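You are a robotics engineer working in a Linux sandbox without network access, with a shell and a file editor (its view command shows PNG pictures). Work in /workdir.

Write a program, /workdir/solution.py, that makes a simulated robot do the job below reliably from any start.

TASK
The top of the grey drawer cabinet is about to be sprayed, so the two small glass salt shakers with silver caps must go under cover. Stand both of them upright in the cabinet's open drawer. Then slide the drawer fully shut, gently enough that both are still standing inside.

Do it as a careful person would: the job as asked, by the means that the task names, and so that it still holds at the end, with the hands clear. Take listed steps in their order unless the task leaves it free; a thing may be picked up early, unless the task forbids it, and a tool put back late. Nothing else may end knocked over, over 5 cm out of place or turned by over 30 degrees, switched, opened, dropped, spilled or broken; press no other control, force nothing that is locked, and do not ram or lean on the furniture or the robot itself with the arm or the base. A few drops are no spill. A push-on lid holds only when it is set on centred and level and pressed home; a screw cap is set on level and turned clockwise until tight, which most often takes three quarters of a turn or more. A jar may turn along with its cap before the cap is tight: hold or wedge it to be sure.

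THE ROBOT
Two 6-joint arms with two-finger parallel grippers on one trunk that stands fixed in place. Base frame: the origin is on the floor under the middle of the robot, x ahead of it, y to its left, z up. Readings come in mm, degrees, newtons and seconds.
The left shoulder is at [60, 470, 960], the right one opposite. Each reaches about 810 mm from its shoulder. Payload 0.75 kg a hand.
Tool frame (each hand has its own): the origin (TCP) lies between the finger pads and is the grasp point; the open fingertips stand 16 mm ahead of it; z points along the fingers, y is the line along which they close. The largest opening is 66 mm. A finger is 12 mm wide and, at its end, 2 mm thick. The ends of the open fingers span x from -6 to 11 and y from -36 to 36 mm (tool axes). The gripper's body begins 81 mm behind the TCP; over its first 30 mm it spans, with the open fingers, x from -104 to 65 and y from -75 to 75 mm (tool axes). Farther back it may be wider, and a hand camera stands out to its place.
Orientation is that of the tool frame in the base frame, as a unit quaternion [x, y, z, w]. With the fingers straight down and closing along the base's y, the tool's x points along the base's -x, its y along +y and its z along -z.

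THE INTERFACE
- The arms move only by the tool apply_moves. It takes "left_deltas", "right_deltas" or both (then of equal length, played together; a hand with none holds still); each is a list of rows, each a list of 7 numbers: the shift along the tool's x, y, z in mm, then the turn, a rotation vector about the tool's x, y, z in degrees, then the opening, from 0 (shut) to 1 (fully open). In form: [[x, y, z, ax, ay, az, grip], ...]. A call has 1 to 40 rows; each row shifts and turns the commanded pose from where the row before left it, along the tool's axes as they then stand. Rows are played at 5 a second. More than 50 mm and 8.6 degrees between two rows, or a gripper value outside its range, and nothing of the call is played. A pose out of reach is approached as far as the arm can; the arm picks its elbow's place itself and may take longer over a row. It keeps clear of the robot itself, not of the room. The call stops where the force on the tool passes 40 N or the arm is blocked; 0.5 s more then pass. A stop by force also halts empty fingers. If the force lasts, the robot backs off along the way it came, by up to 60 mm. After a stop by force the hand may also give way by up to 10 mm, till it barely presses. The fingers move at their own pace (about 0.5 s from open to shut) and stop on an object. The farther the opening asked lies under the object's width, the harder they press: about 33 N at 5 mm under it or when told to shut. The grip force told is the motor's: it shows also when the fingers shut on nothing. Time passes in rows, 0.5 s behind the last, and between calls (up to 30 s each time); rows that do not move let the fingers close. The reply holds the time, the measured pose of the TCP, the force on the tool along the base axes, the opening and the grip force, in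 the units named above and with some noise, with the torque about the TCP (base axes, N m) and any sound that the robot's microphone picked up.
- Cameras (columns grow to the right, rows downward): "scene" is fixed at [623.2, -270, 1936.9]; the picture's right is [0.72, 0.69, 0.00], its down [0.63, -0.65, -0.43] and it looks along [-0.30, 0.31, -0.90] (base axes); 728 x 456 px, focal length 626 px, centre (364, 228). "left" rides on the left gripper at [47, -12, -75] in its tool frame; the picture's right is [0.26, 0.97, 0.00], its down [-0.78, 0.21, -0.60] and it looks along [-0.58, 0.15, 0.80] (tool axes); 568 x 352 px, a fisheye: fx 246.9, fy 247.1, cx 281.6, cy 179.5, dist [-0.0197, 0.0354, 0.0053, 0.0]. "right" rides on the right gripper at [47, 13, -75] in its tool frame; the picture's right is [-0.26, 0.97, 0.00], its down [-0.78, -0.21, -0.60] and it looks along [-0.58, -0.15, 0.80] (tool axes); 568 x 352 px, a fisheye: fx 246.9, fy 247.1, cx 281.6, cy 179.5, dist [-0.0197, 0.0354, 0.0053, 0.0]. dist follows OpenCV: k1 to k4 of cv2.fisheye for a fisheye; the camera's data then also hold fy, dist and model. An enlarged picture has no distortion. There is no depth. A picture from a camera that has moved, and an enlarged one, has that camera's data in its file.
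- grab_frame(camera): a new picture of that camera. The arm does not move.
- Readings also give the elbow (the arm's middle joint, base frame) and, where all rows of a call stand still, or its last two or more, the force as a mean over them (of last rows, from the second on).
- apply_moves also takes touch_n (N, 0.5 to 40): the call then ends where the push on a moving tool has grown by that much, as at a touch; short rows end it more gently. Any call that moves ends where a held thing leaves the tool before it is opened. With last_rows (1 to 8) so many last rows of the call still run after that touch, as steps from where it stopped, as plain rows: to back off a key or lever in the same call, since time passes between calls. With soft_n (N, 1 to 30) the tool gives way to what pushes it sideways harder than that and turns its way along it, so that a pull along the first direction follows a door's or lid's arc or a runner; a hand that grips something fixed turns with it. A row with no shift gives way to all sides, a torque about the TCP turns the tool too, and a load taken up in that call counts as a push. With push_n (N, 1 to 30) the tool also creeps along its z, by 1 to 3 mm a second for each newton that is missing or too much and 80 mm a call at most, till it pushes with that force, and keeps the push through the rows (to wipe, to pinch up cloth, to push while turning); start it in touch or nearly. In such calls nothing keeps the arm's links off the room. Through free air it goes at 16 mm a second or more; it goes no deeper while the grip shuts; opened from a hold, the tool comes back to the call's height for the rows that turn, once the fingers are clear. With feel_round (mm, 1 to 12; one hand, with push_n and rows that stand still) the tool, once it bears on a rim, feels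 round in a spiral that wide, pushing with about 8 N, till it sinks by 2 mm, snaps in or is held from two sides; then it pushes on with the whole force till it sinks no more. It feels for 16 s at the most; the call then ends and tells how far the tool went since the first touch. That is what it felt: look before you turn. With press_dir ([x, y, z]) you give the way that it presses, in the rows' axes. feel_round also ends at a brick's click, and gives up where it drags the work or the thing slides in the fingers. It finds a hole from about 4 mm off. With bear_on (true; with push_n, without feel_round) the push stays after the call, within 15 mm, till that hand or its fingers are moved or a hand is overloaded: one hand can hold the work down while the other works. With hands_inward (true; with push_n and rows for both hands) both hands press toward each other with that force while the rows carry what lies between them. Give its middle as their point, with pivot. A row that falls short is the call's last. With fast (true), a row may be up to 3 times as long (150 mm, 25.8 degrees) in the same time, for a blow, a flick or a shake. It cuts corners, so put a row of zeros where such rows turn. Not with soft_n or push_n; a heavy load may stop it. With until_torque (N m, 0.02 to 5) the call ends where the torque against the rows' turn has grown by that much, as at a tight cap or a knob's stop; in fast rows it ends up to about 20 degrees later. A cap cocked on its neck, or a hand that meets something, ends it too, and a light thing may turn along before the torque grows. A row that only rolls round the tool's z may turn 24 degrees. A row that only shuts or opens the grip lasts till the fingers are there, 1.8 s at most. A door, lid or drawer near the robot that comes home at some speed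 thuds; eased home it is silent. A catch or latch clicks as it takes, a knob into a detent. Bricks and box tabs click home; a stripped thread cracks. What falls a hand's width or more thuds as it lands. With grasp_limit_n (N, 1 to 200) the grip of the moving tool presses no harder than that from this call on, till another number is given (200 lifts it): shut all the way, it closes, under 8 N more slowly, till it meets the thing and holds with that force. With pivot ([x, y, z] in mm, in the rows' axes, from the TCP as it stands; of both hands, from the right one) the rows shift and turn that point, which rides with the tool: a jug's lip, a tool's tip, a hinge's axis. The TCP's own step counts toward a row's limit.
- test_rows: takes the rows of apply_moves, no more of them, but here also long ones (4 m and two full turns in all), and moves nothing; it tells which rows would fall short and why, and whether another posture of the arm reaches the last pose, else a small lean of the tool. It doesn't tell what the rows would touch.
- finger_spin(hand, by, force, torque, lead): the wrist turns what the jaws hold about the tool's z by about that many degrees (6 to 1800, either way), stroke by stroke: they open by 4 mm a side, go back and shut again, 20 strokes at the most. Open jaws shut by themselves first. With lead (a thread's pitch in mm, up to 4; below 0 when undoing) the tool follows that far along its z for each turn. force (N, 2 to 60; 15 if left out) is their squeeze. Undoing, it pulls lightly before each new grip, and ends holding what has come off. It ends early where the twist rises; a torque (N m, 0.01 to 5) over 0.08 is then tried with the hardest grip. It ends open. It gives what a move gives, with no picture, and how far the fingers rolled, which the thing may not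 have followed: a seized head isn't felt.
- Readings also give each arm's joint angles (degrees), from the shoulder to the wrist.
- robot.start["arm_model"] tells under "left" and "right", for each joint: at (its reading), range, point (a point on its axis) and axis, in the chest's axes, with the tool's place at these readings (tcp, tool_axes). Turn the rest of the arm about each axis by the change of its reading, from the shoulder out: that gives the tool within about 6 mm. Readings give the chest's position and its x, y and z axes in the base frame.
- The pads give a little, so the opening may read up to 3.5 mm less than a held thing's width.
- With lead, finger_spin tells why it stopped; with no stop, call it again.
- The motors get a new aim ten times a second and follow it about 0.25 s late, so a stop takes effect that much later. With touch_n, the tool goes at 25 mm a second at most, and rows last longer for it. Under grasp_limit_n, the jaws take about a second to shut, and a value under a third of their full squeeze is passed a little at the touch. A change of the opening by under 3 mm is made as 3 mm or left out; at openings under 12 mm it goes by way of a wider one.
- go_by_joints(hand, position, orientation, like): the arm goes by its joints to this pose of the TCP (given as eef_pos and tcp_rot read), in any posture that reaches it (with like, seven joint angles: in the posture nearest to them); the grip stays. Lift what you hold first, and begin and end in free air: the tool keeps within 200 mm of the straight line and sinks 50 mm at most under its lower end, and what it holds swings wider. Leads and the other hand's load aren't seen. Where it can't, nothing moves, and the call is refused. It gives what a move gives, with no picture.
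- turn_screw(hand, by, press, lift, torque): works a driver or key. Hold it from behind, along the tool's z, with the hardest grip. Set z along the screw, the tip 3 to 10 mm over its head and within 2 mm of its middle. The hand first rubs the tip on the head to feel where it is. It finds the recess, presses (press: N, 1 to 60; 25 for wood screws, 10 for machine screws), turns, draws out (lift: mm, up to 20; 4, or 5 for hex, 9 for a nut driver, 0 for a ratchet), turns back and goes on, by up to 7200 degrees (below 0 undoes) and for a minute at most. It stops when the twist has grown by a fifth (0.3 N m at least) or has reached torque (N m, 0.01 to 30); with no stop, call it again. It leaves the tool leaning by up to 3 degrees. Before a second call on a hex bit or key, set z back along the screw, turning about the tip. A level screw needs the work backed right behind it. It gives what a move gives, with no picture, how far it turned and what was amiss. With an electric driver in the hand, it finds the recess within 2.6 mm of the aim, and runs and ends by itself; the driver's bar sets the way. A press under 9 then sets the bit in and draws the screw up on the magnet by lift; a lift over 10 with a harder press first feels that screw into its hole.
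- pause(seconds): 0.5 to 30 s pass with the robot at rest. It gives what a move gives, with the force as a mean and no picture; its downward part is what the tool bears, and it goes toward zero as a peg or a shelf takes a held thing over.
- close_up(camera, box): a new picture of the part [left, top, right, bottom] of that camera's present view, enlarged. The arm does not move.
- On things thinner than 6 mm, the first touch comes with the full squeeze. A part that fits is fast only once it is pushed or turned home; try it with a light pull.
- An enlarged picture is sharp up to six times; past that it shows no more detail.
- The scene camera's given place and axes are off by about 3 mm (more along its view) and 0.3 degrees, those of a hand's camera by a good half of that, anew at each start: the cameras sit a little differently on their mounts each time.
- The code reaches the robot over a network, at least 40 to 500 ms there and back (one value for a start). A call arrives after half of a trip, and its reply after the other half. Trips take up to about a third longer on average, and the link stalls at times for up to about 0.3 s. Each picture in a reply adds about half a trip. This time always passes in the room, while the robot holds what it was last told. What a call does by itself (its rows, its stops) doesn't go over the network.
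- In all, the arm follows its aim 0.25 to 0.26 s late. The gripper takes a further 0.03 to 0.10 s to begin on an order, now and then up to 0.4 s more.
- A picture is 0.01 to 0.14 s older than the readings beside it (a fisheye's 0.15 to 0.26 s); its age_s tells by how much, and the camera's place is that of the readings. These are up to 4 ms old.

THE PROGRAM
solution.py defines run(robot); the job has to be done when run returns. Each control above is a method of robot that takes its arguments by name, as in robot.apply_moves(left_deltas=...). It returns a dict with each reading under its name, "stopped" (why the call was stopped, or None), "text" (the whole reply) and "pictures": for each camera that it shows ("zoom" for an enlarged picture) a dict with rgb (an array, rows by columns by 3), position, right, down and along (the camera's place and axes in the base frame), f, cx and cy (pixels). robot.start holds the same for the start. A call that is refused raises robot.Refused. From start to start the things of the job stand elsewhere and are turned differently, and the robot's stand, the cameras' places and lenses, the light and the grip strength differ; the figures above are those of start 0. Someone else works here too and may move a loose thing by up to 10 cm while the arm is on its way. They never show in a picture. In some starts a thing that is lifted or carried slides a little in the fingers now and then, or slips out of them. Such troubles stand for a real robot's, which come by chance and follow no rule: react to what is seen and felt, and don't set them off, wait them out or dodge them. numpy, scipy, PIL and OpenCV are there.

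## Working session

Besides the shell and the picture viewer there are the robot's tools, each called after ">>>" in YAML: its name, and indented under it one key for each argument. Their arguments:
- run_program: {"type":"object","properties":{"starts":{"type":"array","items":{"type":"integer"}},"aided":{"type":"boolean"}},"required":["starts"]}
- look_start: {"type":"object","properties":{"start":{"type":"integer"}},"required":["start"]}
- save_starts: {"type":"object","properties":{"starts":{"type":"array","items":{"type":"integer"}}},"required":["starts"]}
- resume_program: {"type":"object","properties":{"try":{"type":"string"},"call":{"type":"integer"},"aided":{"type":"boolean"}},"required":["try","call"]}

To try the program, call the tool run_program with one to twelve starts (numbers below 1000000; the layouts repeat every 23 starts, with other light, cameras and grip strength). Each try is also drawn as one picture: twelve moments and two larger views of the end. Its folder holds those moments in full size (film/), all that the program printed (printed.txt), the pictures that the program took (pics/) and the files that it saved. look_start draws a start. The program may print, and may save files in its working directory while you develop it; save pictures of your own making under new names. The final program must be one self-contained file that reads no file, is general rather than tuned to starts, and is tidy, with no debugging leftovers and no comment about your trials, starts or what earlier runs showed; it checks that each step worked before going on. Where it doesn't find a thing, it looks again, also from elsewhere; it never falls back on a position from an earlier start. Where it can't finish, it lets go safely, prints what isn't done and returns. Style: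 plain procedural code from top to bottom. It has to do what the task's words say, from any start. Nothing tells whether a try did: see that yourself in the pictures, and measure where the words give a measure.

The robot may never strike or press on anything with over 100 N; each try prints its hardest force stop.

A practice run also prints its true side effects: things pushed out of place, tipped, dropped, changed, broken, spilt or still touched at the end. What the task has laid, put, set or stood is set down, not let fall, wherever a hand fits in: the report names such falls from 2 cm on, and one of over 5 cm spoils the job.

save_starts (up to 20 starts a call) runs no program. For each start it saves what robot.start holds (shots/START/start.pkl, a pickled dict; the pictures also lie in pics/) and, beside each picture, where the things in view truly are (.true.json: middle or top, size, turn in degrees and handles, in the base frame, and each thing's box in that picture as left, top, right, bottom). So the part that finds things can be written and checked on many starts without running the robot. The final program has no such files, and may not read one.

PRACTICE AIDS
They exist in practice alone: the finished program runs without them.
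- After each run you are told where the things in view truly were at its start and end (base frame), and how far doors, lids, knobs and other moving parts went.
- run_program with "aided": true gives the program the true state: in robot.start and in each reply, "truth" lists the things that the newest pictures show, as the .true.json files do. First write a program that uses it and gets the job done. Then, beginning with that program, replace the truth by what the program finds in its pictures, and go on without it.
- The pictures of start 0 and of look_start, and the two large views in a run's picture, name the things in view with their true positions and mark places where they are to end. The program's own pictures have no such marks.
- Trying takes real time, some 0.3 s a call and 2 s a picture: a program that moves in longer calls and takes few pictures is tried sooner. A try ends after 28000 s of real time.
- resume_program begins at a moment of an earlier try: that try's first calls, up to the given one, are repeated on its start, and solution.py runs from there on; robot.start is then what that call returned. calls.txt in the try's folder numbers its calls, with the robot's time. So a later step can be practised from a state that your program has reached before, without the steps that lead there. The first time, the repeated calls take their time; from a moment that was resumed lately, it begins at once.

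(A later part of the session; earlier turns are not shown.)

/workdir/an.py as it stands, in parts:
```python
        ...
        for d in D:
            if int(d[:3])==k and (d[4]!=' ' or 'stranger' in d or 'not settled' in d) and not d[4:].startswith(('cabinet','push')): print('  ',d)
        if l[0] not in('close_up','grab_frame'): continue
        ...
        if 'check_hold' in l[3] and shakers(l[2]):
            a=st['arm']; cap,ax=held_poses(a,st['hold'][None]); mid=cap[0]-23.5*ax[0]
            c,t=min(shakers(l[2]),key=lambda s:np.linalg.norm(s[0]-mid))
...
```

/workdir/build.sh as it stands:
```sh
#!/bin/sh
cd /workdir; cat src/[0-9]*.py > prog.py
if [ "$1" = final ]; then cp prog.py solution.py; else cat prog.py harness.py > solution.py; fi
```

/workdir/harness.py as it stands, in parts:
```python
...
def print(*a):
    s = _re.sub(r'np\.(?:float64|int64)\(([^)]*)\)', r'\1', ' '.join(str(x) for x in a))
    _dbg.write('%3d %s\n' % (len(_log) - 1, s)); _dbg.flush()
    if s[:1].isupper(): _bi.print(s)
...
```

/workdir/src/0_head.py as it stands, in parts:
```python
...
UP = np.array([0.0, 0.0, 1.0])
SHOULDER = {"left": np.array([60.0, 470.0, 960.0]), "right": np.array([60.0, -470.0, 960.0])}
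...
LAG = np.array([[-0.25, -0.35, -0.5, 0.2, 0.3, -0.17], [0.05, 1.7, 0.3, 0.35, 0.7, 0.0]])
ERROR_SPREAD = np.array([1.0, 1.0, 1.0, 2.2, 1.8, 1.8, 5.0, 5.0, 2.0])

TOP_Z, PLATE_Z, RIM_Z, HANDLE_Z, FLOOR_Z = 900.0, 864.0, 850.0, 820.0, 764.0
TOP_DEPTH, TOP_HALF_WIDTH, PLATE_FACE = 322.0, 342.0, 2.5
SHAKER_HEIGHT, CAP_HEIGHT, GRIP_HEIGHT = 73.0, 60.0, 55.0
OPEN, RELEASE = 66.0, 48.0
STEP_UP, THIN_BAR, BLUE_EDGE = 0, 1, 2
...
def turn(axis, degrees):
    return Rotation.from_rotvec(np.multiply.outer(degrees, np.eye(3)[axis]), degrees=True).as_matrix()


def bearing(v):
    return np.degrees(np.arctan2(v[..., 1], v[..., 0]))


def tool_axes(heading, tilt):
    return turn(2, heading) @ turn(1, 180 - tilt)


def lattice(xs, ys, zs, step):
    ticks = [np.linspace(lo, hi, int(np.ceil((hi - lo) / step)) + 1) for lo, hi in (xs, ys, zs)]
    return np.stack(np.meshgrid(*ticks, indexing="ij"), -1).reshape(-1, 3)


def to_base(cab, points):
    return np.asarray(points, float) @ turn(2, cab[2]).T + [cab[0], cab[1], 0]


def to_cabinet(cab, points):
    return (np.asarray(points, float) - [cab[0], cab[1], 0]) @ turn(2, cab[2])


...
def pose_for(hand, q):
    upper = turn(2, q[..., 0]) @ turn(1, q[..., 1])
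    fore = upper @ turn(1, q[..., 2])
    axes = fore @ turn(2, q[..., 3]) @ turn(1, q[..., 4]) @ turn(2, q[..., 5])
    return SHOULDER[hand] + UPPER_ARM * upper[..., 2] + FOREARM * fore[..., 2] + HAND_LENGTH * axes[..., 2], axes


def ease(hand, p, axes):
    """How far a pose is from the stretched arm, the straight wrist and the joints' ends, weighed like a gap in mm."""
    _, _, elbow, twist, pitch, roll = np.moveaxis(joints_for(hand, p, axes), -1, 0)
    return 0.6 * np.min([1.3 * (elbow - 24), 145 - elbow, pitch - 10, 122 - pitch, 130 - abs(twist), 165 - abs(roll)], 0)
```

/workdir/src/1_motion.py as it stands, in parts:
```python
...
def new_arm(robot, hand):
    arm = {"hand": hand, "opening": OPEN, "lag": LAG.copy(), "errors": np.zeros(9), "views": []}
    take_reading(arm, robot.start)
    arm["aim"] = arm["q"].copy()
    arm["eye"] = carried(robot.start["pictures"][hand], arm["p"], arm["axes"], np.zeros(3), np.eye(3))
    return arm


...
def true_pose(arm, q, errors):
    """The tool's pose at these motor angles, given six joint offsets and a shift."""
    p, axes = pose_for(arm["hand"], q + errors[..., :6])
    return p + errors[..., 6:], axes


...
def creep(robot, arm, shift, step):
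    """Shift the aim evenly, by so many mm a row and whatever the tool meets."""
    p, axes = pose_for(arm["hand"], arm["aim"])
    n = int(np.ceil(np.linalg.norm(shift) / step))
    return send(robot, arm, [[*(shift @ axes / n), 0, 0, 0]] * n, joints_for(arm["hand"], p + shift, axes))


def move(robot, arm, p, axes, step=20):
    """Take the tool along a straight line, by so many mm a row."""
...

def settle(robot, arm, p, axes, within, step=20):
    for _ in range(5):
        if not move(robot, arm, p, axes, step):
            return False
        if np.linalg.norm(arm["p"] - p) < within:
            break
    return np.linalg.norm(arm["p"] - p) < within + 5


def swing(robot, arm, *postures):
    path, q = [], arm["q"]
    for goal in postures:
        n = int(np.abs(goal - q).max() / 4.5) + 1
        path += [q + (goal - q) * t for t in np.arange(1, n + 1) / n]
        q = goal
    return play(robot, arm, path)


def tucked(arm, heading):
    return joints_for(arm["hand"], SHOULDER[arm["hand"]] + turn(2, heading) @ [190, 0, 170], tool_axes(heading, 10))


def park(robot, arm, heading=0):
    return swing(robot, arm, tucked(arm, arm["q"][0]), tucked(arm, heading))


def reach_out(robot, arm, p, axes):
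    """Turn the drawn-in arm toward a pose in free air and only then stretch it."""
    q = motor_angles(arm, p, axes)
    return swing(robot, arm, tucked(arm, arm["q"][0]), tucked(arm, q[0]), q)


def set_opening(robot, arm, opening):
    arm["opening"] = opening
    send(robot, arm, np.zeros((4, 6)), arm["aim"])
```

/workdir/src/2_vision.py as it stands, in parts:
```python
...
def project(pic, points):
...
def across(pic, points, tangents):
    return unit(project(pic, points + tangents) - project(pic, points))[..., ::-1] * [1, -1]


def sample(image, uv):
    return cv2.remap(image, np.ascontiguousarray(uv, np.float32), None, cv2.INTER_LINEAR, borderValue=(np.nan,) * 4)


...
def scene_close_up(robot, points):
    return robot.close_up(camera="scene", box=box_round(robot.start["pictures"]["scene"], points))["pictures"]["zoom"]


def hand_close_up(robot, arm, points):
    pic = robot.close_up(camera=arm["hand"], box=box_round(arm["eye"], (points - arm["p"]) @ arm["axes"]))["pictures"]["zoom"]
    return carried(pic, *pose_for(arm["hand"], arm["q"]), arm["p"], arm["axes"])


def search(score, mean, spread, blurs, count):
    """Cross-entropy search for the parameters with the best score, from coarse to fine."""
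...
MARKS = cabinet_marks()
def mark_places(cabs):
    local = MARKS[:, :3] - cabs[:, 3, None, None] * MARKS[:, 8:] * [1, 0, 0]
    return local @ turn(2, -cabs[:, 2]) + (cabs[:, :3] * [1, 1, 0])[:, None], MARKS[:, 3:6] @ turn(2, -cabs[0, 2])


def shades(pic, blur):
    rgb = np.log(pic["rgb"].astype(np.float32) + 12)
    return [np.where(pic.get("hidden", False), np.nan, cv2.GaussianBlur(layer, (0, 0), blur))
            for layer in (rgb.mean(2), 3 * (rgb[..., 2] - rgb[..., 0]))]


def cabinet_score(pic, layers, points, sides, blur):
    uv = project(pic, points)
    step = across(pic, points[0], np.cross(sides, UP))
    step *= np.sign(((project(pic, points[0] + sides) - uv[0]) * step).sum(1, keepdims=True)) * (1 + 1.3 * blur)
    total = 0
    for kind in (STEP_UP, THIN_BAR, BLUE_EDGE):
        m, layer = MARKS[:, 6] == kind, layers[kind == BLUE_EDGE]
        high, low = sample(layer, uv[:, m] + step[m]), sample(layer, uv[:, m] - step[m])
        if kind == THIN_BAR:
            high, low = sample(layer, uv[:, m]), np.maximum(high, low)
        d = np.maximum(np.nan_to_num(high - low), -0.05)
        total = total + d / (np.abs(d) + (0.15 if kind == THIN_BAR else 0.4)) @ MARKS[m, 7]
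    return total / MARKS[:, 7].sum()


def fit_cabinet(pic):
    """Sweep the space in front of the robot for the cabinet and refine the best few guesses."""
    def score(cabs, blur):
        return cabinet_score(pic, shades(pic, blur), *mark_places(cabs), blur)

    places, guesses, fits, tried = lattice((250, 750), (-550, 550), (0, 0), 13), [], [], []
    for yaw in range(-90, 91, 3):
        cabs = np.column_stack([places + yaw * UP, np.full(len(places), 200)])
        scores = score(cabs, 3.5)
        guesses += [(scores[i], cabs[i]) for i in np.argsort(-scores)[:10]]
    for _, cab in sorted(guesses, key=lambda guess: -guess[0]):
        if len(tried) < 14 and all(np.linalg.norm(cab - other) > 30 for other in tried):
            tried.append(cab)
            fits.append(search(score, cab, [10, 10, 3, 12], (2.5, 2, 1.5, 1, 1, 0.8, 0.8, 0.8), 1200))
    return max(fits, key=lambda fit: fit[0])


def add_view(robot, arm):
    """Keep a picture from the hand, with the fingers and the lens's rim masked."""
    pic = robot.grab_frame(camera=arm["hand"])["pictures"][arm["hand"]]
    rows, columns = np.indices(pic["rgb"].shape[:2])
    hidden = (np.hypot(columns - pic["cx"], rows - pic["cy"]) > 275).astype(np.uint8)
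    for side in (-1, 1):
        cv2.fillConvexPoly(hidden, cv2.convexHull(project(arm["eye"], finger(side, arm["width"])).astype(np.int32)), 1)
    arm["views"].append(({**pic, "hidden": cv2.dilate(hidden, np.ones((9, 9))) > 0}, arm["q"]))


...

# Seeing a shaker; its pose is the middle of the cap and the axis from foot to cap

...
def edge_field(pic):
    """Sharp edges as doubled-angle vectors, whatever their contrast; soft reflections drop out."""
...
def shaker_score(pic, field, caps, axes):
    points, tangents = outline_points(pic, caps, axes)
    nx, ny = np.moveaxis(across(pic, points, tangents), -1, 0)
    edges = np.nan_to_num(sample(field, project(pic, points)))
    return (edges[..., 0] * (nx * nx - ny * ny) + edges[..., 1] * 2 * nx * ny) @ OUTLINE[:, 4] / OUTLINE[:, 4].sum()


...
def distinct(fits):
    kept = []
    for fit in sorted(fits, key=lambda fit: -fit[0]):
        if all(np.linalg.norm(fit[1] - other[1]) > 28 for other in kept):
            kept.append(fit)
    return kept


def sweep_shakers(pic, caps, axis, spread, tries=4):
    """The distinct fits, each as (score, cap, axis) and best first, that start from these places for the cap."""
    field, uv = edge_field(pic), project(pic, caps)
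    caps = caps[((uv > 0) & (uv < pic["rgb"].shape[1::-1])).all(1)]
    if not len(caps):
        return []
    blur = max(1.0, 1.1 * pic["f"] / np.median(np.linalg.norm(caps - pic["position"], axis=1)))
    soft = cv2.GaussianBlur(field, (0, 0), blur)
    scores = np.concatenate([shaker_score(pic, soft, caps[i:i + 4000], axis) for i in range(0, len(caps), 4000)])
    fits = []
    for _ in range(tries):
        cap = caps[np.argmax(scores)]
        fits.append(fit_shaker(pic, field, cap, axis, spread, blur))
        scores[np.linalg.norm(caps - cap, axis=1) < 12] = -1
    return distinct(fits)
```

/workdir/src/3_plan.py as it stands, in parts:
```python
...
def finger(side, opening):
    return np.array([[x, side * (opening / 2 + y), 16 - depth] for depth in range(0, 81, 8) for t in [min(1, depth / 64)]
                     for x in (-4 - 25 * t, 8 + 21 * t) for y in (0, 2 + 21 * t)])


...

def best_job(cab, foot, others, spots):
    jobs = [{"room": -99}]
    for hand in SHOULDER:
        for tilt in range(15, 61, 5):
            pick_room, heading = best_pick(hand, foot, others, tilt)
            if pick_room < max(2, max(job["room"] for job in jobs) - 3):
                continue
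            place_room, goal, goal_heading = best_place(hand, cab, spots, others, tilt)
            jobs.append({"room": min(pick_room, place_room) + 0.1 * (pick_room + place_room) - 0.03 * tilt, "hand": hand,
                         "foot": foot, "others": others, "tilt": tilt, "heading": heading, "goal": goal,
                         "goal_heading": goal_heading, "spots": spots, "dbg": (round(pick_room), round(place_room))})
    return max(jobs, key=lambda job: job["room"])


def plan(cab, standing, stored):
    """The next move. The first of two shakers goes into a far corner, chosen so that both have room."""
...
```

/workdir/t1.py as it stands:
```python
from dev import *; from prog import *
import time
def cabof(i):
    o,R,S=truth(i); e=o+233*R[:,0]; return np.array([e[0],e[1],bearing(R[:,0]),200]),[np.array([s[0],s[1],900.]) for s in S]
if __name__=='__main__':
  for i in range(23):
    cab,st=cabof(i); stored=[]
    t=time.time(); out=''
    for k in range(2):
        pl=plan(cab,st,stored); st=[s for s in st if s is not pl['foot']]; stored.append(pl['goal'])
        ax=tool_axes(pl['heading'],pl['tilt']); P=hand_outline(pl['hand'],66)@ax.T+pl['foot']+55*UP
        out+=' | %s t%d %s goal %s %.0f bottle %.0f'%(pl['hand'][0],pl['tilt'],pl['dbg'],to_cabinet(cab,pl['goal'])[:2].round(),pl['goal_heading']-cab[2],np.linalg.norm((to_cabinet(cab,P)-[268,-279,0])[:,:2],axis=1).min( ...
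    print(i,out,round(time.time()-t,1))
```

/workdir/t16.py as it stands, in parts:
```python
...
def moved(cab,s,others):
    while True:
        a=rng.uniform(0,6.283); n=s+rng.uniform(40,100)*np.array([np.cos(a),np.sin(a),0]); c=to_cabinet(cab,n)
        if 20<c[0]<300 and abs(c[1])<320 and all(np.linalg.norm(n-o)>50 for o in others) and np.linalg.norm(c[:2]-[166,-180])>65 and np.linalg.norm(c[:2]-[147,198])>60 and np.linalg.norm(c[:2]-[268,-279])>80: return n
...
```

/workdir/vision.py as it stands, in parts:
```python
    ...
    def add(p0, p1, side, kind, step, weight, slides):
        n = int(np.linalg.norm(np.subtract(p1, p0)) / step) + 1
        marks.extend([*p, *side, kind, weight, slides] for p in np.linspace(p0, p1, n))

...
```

```bash
cd /workdir; cp -r src /tmp/src_012; python3 - <<'EOF'
s=open('src/1_motion.py').read()
s=s.replace('''arm = {"hand": hand, "opening": OPEN, "lag": LAG.copy(), "errors": np.zeros(9), "views": []}''','''arm = {"hand": hand, "opening": OPEN, "lag": LAG.copy(), "errors": np.zeros(9), "views": [], "hold": None}''')
old=s[s.index('def settle('):s.index('def swing(')]
new='''def settle(robot, arm, p, axes, within, step):
    for _ in range(6):
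        if not move(robot, arm, p, axes, step):
            return False
        if np.linalg.norm(arm["p"] - p) < within:
            break
    return np.linalg.norm(arm["p"] - p) < within + 10


def move_away(robot, arm, shift, step):
    """Shift the tool into free air. Friction alone can stop a stretched arm, so a stop is not final."""
    p, axes = arm["p"] + shift, arm["axes"]
    return any(move(robot, arm, p, axes, step) for _ in range(3))


def feel_along(robot, arm, way, distance, step):
    """Creep on until the tool no longer follows its aim. True if it met something within the distance."""
    behind, resting = 0, arm["force"]
    for _ in range(int(distance / 2.5)):
        before = arm["p"]
        if not creep(robot, arm, 2.5 * way, step):
            return True
        gain = (arm["p"] - before) @ way
        behind, resting = (behind + 2.5 - gain, resting) if gain < 1.2 else (0, arm["force"])
        print("  feel", arm["p"].round(1), round(behind, 1), round((resting - arm["force"]) @ way, 1), round(np.linalg.norm(arm["force"])))  # dbg
        if behind > 5.5 or (behind > 3 and (resting - arm["force"]) @ way > 5):
            return True
    return False


'''
s=s.replace(old,new)
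s=s.replace('''def park(robot, arm, heading=0):
    return swing(robot, arm, tucked(arm, arm["q"][0]), tucked(arm, heading))
''','''def park(robot, arm, outward=0):
    heading = outward * np.sign(SHOULDER[arm["hand"]][1])
    return any(swing(robot, arm, tucked(arm, arm["q"][0]), tucked(arm, heading)) for _ in range(2))
''')
open('src/1_motion.py','w').write(s)

s=open('src/2_vision.py').read()
old=s[s.index('def cabinet_score('):s.index('def fit_cabinet(')]
new='''def cabinet_score(pic, points, sides, blur, weights=MARKS[:, 7]):
    rgb = np.log(pic["rgb"].astype(np.float32) + 12)
    grey, blue = [np.where(pic.get("hidden", False), np.nan, cv2.GaussianBlur(layer, (0, 0), blur))
                  for layer in (rgb.mean(2), 3 * (rgb[..., 2] - rgb[..., 0]))]
    uv = project(pic, points)
    step = across(pic, points[0], np.cross(sides, UP))
    step *= np.sign(((project(pic, points[0] + sides) - uv[0]) * step).sum(1, keepdims=True)) * (1 + 1.3 * blur)
    total = 0
    for kind, layer, scale in ((STEP_UP, grey, 0.4), (THIN_BAR, grey, 0.15), (BLUE_EDGE, blue, 0.4)):
        m = MARKS[:, 6] == kind
        high, low = sample(layer, uv[:, m] + step[m]), sample(layer, uv[:, m] - step[m])
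        if kind == THIN_BAR:
            high, low = sample(layer, uv[:, m]), np.maximum(high, low)
        d = np.maximum(np.nan_to_num(high - low), -0.05)
        total = total + d / (np.abs(d) + scale) @ weights[m]
    return total / weights.sum()


'''
s=s.replace(old,new)
old=s[s.index('def shades('):s.index('def cabinet_score(')]
s=s.replace(old,'')
s=s.replace('cabinet_score(pic, shades(pic, blur), ','cabinet_score(pic, ')
old=s[s.index('def add_view('):s.index('# Seeing a shaker')]
new='''def measure_drawer(robot, cab):
    """Bring the cabinet's pose up to date if the drawer has been nudged."""
    cabs = cab + np.outer([0, *range(-80, 40)], [0, 0, 0, 1])
    scores = cabinet_score(robot.grab_frame(camera="scene")["pictures"]["scene"], *mark_places(cabs), 0.8)
    print("  drawer", cabs[scores.argmax(), 3].round(), scores[0].round(2), scores.max().round(2))  # dbg
    if scores.max() > scores[0] + 0.04:
        cab[3] = cabs[scores.argmax(), 3]


def looks_shut(robot, cab):
    """Whether the drawer's handle is in line with the handles beside it."""
    pic = scene_close_up(robot, to_base(cab, lattice((-60, 30), (-290, 290), (800, TOP_Z), 999)))
    cabs = np.array([[*cab[:3], out] for out in np.arange(-2.5, 2.6, 0.5)])
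    handle = (MARKS[:, 0] < -30) * MARKS[:, 8]
    print("shut", cabinet_score(pic, *mark_places(cabs), pic["f"] / 780, handle).round(2))  # dbg
    return cabinet_score(pic, *mark_places(cabs), pic["f"] / 780, handle).max() > 0.3


def add_view(robot, arm, cab):
    """Keep a picture of the cabinet from the hand, with the fingers and the lens's rim masked."""
    pic = robot.grab_frame(camera=arm["hand"])["pictures"][arm["hand"]]
    rows, columns = np.indices(pic["rgb"].shape[:2])
    hidden = (np.hypot(columns - pic["cx"], rows - pic["cy"]) > 275).astype(np.uint8)
    for side in (-1, 1):
        cv2.fillConvexPoly(hidden, cv2.convexHull(project(arm["eye"], finger(side, arm["width"])).astype(np.int32)), 1)
    arm["views"].append(({**pic, "hidden": cv2.dilate(hidden, np.ones((9, 9))) > 0}, arm["q"], *mark_places(cab[None])))


def fit_errors(arm, spread, blurs):
    """Find the arm's errors at which all its pictures agree with the cabinet."""
    def score(errors, blur):
        total = -0.002 * np.square(errors / ERROR_SPREAD).sum(1)
        for pic, q, points, sides in arm["views"]:
            p, axes = pose_for(arm["hand"], q)
            true_p, true_axes = true_pose(arm, q, errors)
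            total += cabinet_score(pic, (points - true_p[:, None]) @ true_axes @ axes.T + p, sides, blur)
        return total / len(arm["views"])

    best, arm["errors"] = search(score, arm["errors"], spread, [*blurs, *[0.8] * 8], 3000)
    arm["p"], arm["axes"] = true_pose(arm, arm["q"], arm["errors"])
    return best


'''
s=s.replace(old,new)
open('src/2_vision.py','w').write(s)

s=open('src/3_plan.py').read()
old=s[s.index('            jobs.append('):s.index('    return max(jobs')]
new='''            room = min(pick_room, place_room)
            jobs.append({"room": room + 0.1 * (pick_room + place_room) - 0.03 * tilt, "hand": hand, "foot": foot,
                         "others": others, "tilt": tilt, "heading": heading, "goal": goal, "goal_heading": goal_heading,
                         "grip": GRIP_HEIGHT - np.clip(room - 9, 0, 7)})
            jobs[-1]["dbg"] = (round(pick_room), round(place_room))  # dbg
'''
s=s.replace(old,new)
s=s.replace('''def best_job(cab, foot, others, spots):
''','''def best_job(cab, foot, others, spots):
    """The hand and tilt with the most room at both ends. Room to spare goes into a deeper grip."""
''')
open('src/3_plan.py','w').write(s)
EOF
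cat > src/4_job.py <<'EOF'


# Looking round

def nearest_arm(arms, cab):
    return min(arms.values(), key=lambda arm: np.linalg.norm(SHOULDER[arm["hand"]] - to_base(cab, (-100, 0, TOP_Z))))


def view_pose(arm, cab, off, tilt):
    """A pose from which the hand's camera sees the drawer and the top."""
    middle = to_base(cab, (-65, 0, 1015))
    heading = 0.5 * (bearing(middle - SHOULDER[arm["hand"]]) + cab[2]) + off
    poses = [(middle - back * turn(2, heading)[:, 0], tool_axes(heading, tilt)) for back in range(150, 260, 20)]
    return max(poses, key=lambda pose: min(ease(arm["hand"], *pose), 12))


def calibrate(robot, arm, cab):
    """Learn, once, how far the hand is from where the motors say. False if its camera doesn't see the cabinet."""
    if arm["views"]:
        return True
    for off, tilt in ((-35, 25), (0, 12), (35, 25)):
        p, axes = view_pose(arm, cab, off, tilt)
        if ease(arm["hand"], p, axes) > 3 and (move if arm["views"] else reach_out)(robot, arm, p, axes):
            add_view(robot, arm, cab)
    score = fit_errors(arm, ERROR_SPREAD, (4, 3, 2.5, 2, 1.5, 1.2, 1, 1)) if arm["views"] else 0
    print("calibrated", arm["hand"], len(arm["views"]), round(score, 2), arm["errors"].round(1))  # dbg
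    if score < 0.14:
        arm["views"], arm["errors"] = [], np.zeros(9)
    park(robot, arm)
    return bool(arm["views"])


def find_cabinet(robot, arms):
    """The cabinet's pose, found by the scene camera and confirmed by a hand's."""
    for outward in (0, 35, 70):
        for arm in arms.values():
            park(robot, arm, outward)
        score, cab = fit_cabinet(robot.grab_frame(camera="scene")["pictures"]["scene"])
        print("cabinet", round(score, 2), cab.round(1))  # dbg
        if score > 0.28 and calibrate(robot, nearest_arm(arms, cab), cab):
            return cab
    return None


def scene_sees(robot, cab, a_range, b_range, z):
    """Score and foot of each shaker that the scene camera sees standing in a part of the top or of the drawer."""
    box = lattice(np.add(a_range, (-20, 20)), np.add(b_range, (-20, 20)), (z, z + SHAKER_HEIGHT), 999)
    caps = lattice(a_range, b_range, (z + CAP_HEIGHT,) * 2, 2)
    fits = sweep_shakers(scene_close_up(robot, to_base(cab, box)), to_base(cab, caps), UP, (1.5, 0.1, 0.1), 4)
    print("  scene", [(round(f[0], 2), to_cabinet(cab, f[1])[:2].round().tolist()) for f in fits[:3]])  # dbg
    return [(score, cap * [1, 1, 0] + z * UP) for score, cap, _ in fits if score > 0.33]


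def hand_sees(robot, arm, place, radius, least):
    """Score and foot of each shaker that the hand's camera sees standing within a radius of a place."""
    wide = (-radius - 25, radius + 25)
    pic = hand_close_up(robot, arm, place + lattice(wide, wide, (0, SHAKER_HEIGHT + 10), 40))
    caps = lattice((-radius, radius), (-radius, radius), (CAP_HEIGHT, CAP_HEIGHT), 2)
    fits = sweep_shakers(pic, place + caps[np.linalg.norm(caps[:, :2], axis=1) <= radius], UP, (1.5, 4, 1), 3)
    print("  hand", radius, [(round(f[0], 2), (f[1] - CAP_HEIGHT * UP - place).round(1).tolist()) for f in fits[:3]])  # dbg
    return [(score, cap - CAP_HEIGHT * UP) for score, cap, _ in fits if score > least and abs(cap[2] - CAP_HEIGHT - place[2]) < 18]


def search_by_hand(robot, arm, cab):
    """Look over the top and into the drawer from above the drawer, with a closer look at whatever may be a shaker."""
    places = [(a, b, TOP_Z) for a in (60, 180) for b in range(-240, 241, 120)] + [(-120, 0, FLOOR_Z), (-60, 0, FLOOR_Z)]
    fits = []
    if reach_out(robot, arm, *view_pose(arm, cab, 0, 12)):
        for place in to_base(cab, places):
            for _, guess in hand_sees(robot, arm, place, 85, 0.22):
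                fits += [(score, foot * [1, 1, 0] + place[2] * UP) for score, foot in hand_sees(robot, arm, guess, 12, 0.33)]
    park(robot, arm)
    return fits


def survey(robot, arms, cab):
    """The feet of the shakers that stand on the top, and of those that stand in the drawer."""
    measure_drawer(robot, cab)
    parts = [((4, TOP_DEPTH), (b - 117, b + 117), TOP_Z) for b in (-225, 0, 225)] + [((40 - cab[3], -10), (-74, 74), FLOOR_Z)]
    fits = distinct([fit for part in parts for fit in scene_sees(robot, cab, *part)])
    if len(fits) < 2:
        for arm in arms.values():
            park(robot, arm, 50)
        fits = distinct(fits + [fit for part in parts for fit in scene_sees(robot, cab, *part)])
    if len(fits) < 2:
        fits = distinct(fits + search_by_hand(robot, nearest_arm(arms, cab), cab))
    feet = [foot for _, foot in fits[:2]]
    return [foot for foot in feet if foot[2] > RIM_Z], [foot for foot in feet if foot[2] < RIM_Z]


def still_there(robot, arm, cab, foot):
    a, b, z = to_cabinet(cab, foot)
    seen = scene_sees(robot, cab, (a - 40, a + 40), (b - 40, b + 40), z) or hand_sees(robot, arm, foot, 20, 0.3)
    print("  there", any(np.linalg.norm(other - foot) < 20 for _, other in seen))  # dbg
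    return any(np.linalg.norm(other - foot) < 20 for _, other in seen)


# Holding a shaker; the hold is the cap's x and z in the tool's frame and the hand's tilt at which it stands upright

def holding(arm):
    return arm["opening"] == 0 and 24 < arm["width"] < 42


def held_poses(arm, holds):
    x, z, tilt = holds.T
    axes = -np.column_stack([np.sin(np.radians(tilt)), 0 * x, np.cos(np.radians(tilt))])
    return arm["p"] + np.column_stack([x, 0 * x, z]) @ arm["axes"].T, axes @ arm["axes"].T


def held_foot(arm):
    caps, axes = held_poses(arm, arm["hold"][None])
    return caps[0] - CAP_HEIGHT * axes[0]


def pose_to_stand(hold, foot, heading):
    axes = tool_axes(heading, hold[2])
    return foot + CAP_HEIGHT * UP - axes @ [hold[0], 0, hold[1]], axes


def check_hold(robot, arm):
    """See how the shaker sits in the fingers, where it may have slid. False if it is gone."""
    def score(trials, blur):
        caps, axes = held_poses(arm, trials[:, :3])
        fit = shaker_score(pic, cv2.GaussianBlur(field, (0, 0), blur), caps + trials[:, 3:] * arm["axes"][:, 1], axes)
        return fit - 0.003 * np.abs(trials[:, 2] - hold[2])

    def refine(start):
        return search(score, start, [1, 1, 1.5, 1], np.geomspace(6, 2, 7), 600)

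    if not holding(arm):
        print("empty", arm["width"], arm["p"].round())  # dbg
        return False
    hold = np.append(arm["hold"], 0)
    pic = hand_close_up(robot, arm, held_foot(arm) + lattice((-24, 24), (-24, 24), (-12, 72), 99))
    field, s, c = edge_field(pic), np.sin(np.radians(hold[2])), np.cos(np.radians(hold[2]))
    trials = hold + lattice((-10, 10), (-8, 38), (-24, 24), 2) @ [[c, -s, 0, 0], [s, c, 0, 0], [0, 0, 1, 0]]
    scores, fits = score(trials, 6), []
    for _ in range(3):
        start = trials[np.argmax(scores)]
        fits.append(refine(start))
        scores[np.linalg.norm((trials - start)[:, :2], axis=1) < 5] = -1
    (same, near), (best, slid) = refine(hold), max(fits, key=lambda fit: fit[0])
    print("  hold", round(same, 2), (near - hold).round(1), round(best, 2), (slid - hold).round(1), arm["width"])  # dbg
    if best > max(same + 0.08, 0.2):
        print("slid", (slid - hold).round(1), arm["p"][2].round())  # dbg
        arm["hold"] = slid[:3]
    elif same > 0.18:
        arm["hold"] = (hold + near)[:3] / 2
    return True


# Moving a shaker

def approach(robot, arm, cab, job, watched):
    """Bring the open fingers round the shaker by sight. False if it or a watched one is no longer where it was."""
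    axes = tool_axes(job["heading"], job["tilt"])
    set_opening(robot, arm, OPEN)
    if not reach_out(robot, arm, job["foot"] + job["grip"] * UP - 100 * axes[:, 2], axes):
        return False
    for back, radius in ((100, 30), (55, 20), (25, 20), *[(0, 20)] * 4):
        if not settle(robot, arm, job["foot"] + job["grip"] * UP - back * axes[:, 2], axes, 1.5 + back / 20, 10):
            return False
        seen = [foot for score, foot in hand_sees(robot, arm, job["foot"], radius, 0.2)
                if score > 0.28 or np.linalg.norm(foot - job["foot"]) < 6]
        if not seen or (back == 55 and not all(still_there(robot, arm, cab, foot) for foot in watched)):
            return False
        job["foot"] = seen[0]
        miss = np.abs((job["foot"] + job["grip"] * UP - arm["p"]) @ arm["axes"]).max()
        if miss < 3.5:
            break
    print("  at grasp", miss.round(1))  # dbg
    return miss < 6


def pick_up(robot, arm, job):
    """Grip the shaker between the fingers and lift it, over the other one if that stands near its way."""
    x, _, z = (job["foot"] + CAP_HEIGHT * UP - arm["p"]) @ arm["axes"]
    arm["hold"] = np.array([x, z, np.degrees(np.arctan2(-arm["axes"][2, 0], -arm["axes"][2, 2]))])
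    set_opening(robot, arm, 0)
    way = np.linspace(job["foot"], job["goal"], 30)[:, :2]
    crowded = any(foot[2] > RIM_Z and np.linalg.norm(way - foot[:2], axis=1).min() < 130 for foot in job["others"])
    job["lift"] = 100 if crowded else 45
    shifts = [(job["lift"] - 25) * UP - back * turn(2, job["heading"])[:, 0] for back in (0, 15, 30, 45)]
    shift = max(shifts, key=lambda shift: min(ease(arm["hand"], arm["p"] + 25 * UP + shift, arm["axes"]), 14))
    return holding(arm) and move_away(robot, arm, 25 * UP, 8) and move_away(robot, arm, shift, 12)


def carry(robot, arm, foot, heading, within=3, step=10):
    return check_hold(robot, arm) and settle(robot, arm, *pose_to_stand(arm["hold"], foot, heading), within, step)


def stand_in_drawer(robot, arm, cab, job):
    """Lower the held shaker, sighting on the drawer on the way. True if it comes to rest on the drawer's floor."""
    goal, heading = job["goal"], job["goal_heading"]
    if not carry(robot, arm, goal + (TOP_Z + job["lift"] - FLOOR_Z) * UP, heading, 25, 16):
        return False
    for height in (150, 105, 40, 16):
        if not carry(robot, arm, goal + height * UP, heading):
            return False
        if height > 100:
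            add_view(robot, arm, cab)
            fit_errors(arm, ERROR_SPREAD / 5, (2, 1.5, 1.2, 1))
    if not move(robot, arm, *pose_to_stand(arm["hold"], goal + 9 * UP, heading), 3):
        return False
    touched = feel_along(robot, arm, -UP, 32, 1.3)
    print("  stood at", to_cabinet(cab, held_foot(arm)).round(1), touched)  # dbg
    return touched and check_hold(robot, arm) and abs(held_foot(arm)[2] - FLOOR_Z) < 14


def put_back(robot, arm, job):
    """Return the held shaker to where it stood. True if it comes to rest."""
    move_away(robot, arm, max(TOP_Z + job["lift"] - held_foot(arm)[2], 0) * UP, 10)
    carry(robot, arm, job["foot"] + job["lift"] * UP, job["heading"], 25, 16)
    carry(robot, arm, job["foot"] + 30 * UP, job["heading"])
    return feel_along(robot, arm, -UP, 130, 1.3)


def withdraw(robot, arm):
    """Let go and park the arm: straight up out of the drawer, or backward off the top."""
    set_opening(robot, arm, max(arm["opening"], RELEASE))
    if arm["p"][2] < TOP_Z + 30:
        move_away(robot, arm, 40 * UP, 6)
        move_away(robot, arm, (985 - arm["p"][2]) * UP, 20)
    move_away(robot, arm, max(1040 - arm["p"][2], 0) * (0.3 * UP - arm["axes"][:, 2]), 12)
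    park(robot, arm)


def stow_both(robot, arms, cab):
    """Look, move one shaker and look again, until both are seen standing in the drawer."""
    earlier = []
    for _ in range(10):
        standing, stored = survey(robot, arms, cab)
        if not standing:
            return len(stored) == 2
        job = plan(cab, standing, stored)
        if job["room"] < 2:
            return False
        print("job", job["hand"], job["tilt"], job["dbg"], to_cabinet(cab, job["foot"])[:2].round(), to_cabinet(cab, job["goal"])[:2].round(), round(job["goal_heading"] - cab[2]))  # dbg
        arm = arms[job["hand"]]
        watched = [foot for foot in job["others"] if foot[2] > RIM_Z and all(np.linalg.norm(foot - e) > 10 for e in earlier)]
        earlier = standing
        if calibrate(robot, arm, cab) and approach(robot, arm, cab, job, watched):
            stood = pick_up(robot, arm, job) and stand_in_drawer(robot, arm, cab, job)
            if not stood and holding(arm) and not put_back(robot, arm, job):
                return False
        withdraw(robot, arm)
    return len(survey(robot, arms, cab)[1]) == 2


# Shutting the drawer

def shut_drawer(robot, arm, cab):
    """Push the drawer's front with the fingertips, above the handle, and ease it home."""
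    def tip_at(a, z):
        return to_base(cab, (a, 0, z)) - 16 * axes[:, 2]

    face, inward = PLATE_FACE - cab[3], turn(2, cab[2])[:, 0]
    way = to_base(cab, [(face - 30, 0, 960), (face - 30, 0, PUSH_Z), (0, 0, PUSH_Z), (-80, 0, 960)])
    choices = [(min(ease(arm["hand"], way, tool_axes(cab[2] + off, tilt)).min(), 22) - 0.1 * abs(off) - 0.2 * abs(tilt - 40), off, tilt)
               for off in (0, -10, 10, -20, 20) for tilt in (35, 40, 45, 50)]
    _, off, tilt = max(choices)
    print("push", arm["hand"], max(choices))  # dbg
    axes = tool_axes(cab[2] + off, tilt)
    set_opening(robot, arm, 14)
    home = (reach_out(robot, arm, tip_at(face - 20, 950), axes)
            and settle(robot, arm, tip_at(face - 20, PLATE_Z), axes, 3, 12)
            and settle(robot, arm, tip_at(face - 12, PUSH_Z), axes, 3, 6)
            and all(move(robot, arm, tip_at(a, PUSH_Z), axes, step) for a, step in ((face + 10, 3), (-40, 8), (-22, 4)))
            and creep(robot, arm, 14 * inward, 1)
            and feel_along(robot, arm, inward, 35, 0.5))
    print("  tip", to_cabinet(cab, arm["p"] + 16 * axes[:, 2]).round(1))  # dbg
    move_away(robot, arm, 32 * UP - 40 * inward, 8)
    move_away(robot, arm, 105 * UP - 55 * inward, 20)
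    park(robot, arm)
    return home and looks_shut(robot, cab)


def run(robot):
    arms = {hand: new_arm(robot, hand) for hand in SHOULDER}
    cab = find_cabinet(robot, arms)
    if cab is None:
        print("Not done: the cabinet was not found, so nothing was moved.")
    elif not stow_both(robot, arms, cab):
        print("Not done: the two shakers are not both standing in the drawer, so it was left open.")
    elif not any(shut_drawer(robot, nearest_arm(arms, cab), cab) for _ in range(3)):
        print("Not done: both shakers stand in the drawer, but it is not seen to be fully shut.")
    else:
        print("Done: both shakers stand in the drawer and it is shut.")
EOF
sed -i 's/^TOP_Z, PLATE_Z, RIM_Z, HANDLE_Z, FLOOR_Z = 900.0, 864.0, 850.0, 820.0, 764.0/TOP_Z, PLATE_Z, RIM_Z, PUSH_Z, HANDLE_Z, FLOOR_Z = 900.0, 864.0, 850.0, 843.0, 820.0, 764.0/' src/0_head.py
sed -i 's/def sweep_shakers(pic, caps, axis, spread, tries=4):/def sweep_shakers(pic, caps, axis, spread, tries):/' src/2_vision.py
sed -i "s/a=st\['arm'\]; cap,ax=held_poses(a,st\['hold'\]\[None\])/a=st['arm']; cap,ax=held_poses(a,a['hold'][None])/; s/startswith(('cabinet','push'))/startswith(('cabinet','push','shut','calib','Done'))/; s/'stranger' in d or 'not settled' in d/'there False' in d/" an.py
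./build.sh; cat > t20.py <<'EOF'
from t1 import *
for i in (0,1,4,5,11,13,14,16):
    cab,st=cabof(i); arms={h:{'hand':h} for h in SHOULDER}; out=[]
    for arm in arms.values():
        face=PLATE_FACE-cab[3]
        way = to_base(cab, [(face - 30, 0, 960), (face - 30, 0, PUSH_Z), (0, 0, PUSH_Z), (-80, 0, 960)])
        out.append(max((round(min(ease(arm["hand"], way, tool_axes(cab[2] + off, tilt)).min(), 22) - 0.1 * abs(off) - 0.2 * abs(tilt - 40)), off, tilt) for off in (0, -10, 10, -20, 20) for tilt in (35, 40, 45, 50)))
        out.append([round(ease(arm['hand'],*view_pose(arm,cab,o,t))) for o,t in ((-35, 25), (0, 12), (35, 25))])
    print(i,nearest_arm(arms,cab)['hand'],out)
EOF
python3 t20.py
```

```text
0 left [(21, 10, 40), [24, 31, 24], (2, 20, 50), [-19, 13, 29]]
1 left [(19, 20, 40), [21, 27, 26], (-19, 0, 40), [-19, 13, 26]]
4 right [(2, -20, 50), [29, 13, -19], (21, -10, 40), [24, 31, 24]]
5 right [(-19, 0, 40), [13, 14, -1], (20, 20, 40), [18, 28, 17]]
11 left [(21, 10, 40), [24, 31, 24], (2, 20, 50), [-19, 13, 29]]
13 left [(9, 20, 40), [16, 20, 27], (-19, 0, 40), [-19, -19, 17]]
14 left [(21, 10, 40), [24, 31, 24], (2, 20, 50), [-19, 13, 29]]
16 left [(17, 20, 40), [22, 28, 27], (-19, 0, 40), [-19, -6, 17]]
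```

```bash
cd /workdir; python3 - <<'EOF'
s=open('src/4_job.py').read()
s=s.replace('''if foot[2] > RIM_Z and all(np.linalg.norm(foot - e) > 10 for e in earlier)]
        earlier = standing
''','''if all(np.linalg.norm(foot - seen) > 10 for seen in earlier)]
        earlier = job["others"]
''')
open('src/4_job.py','w').write(s)
EOF
./build.sh
```

```text
(no output)
```

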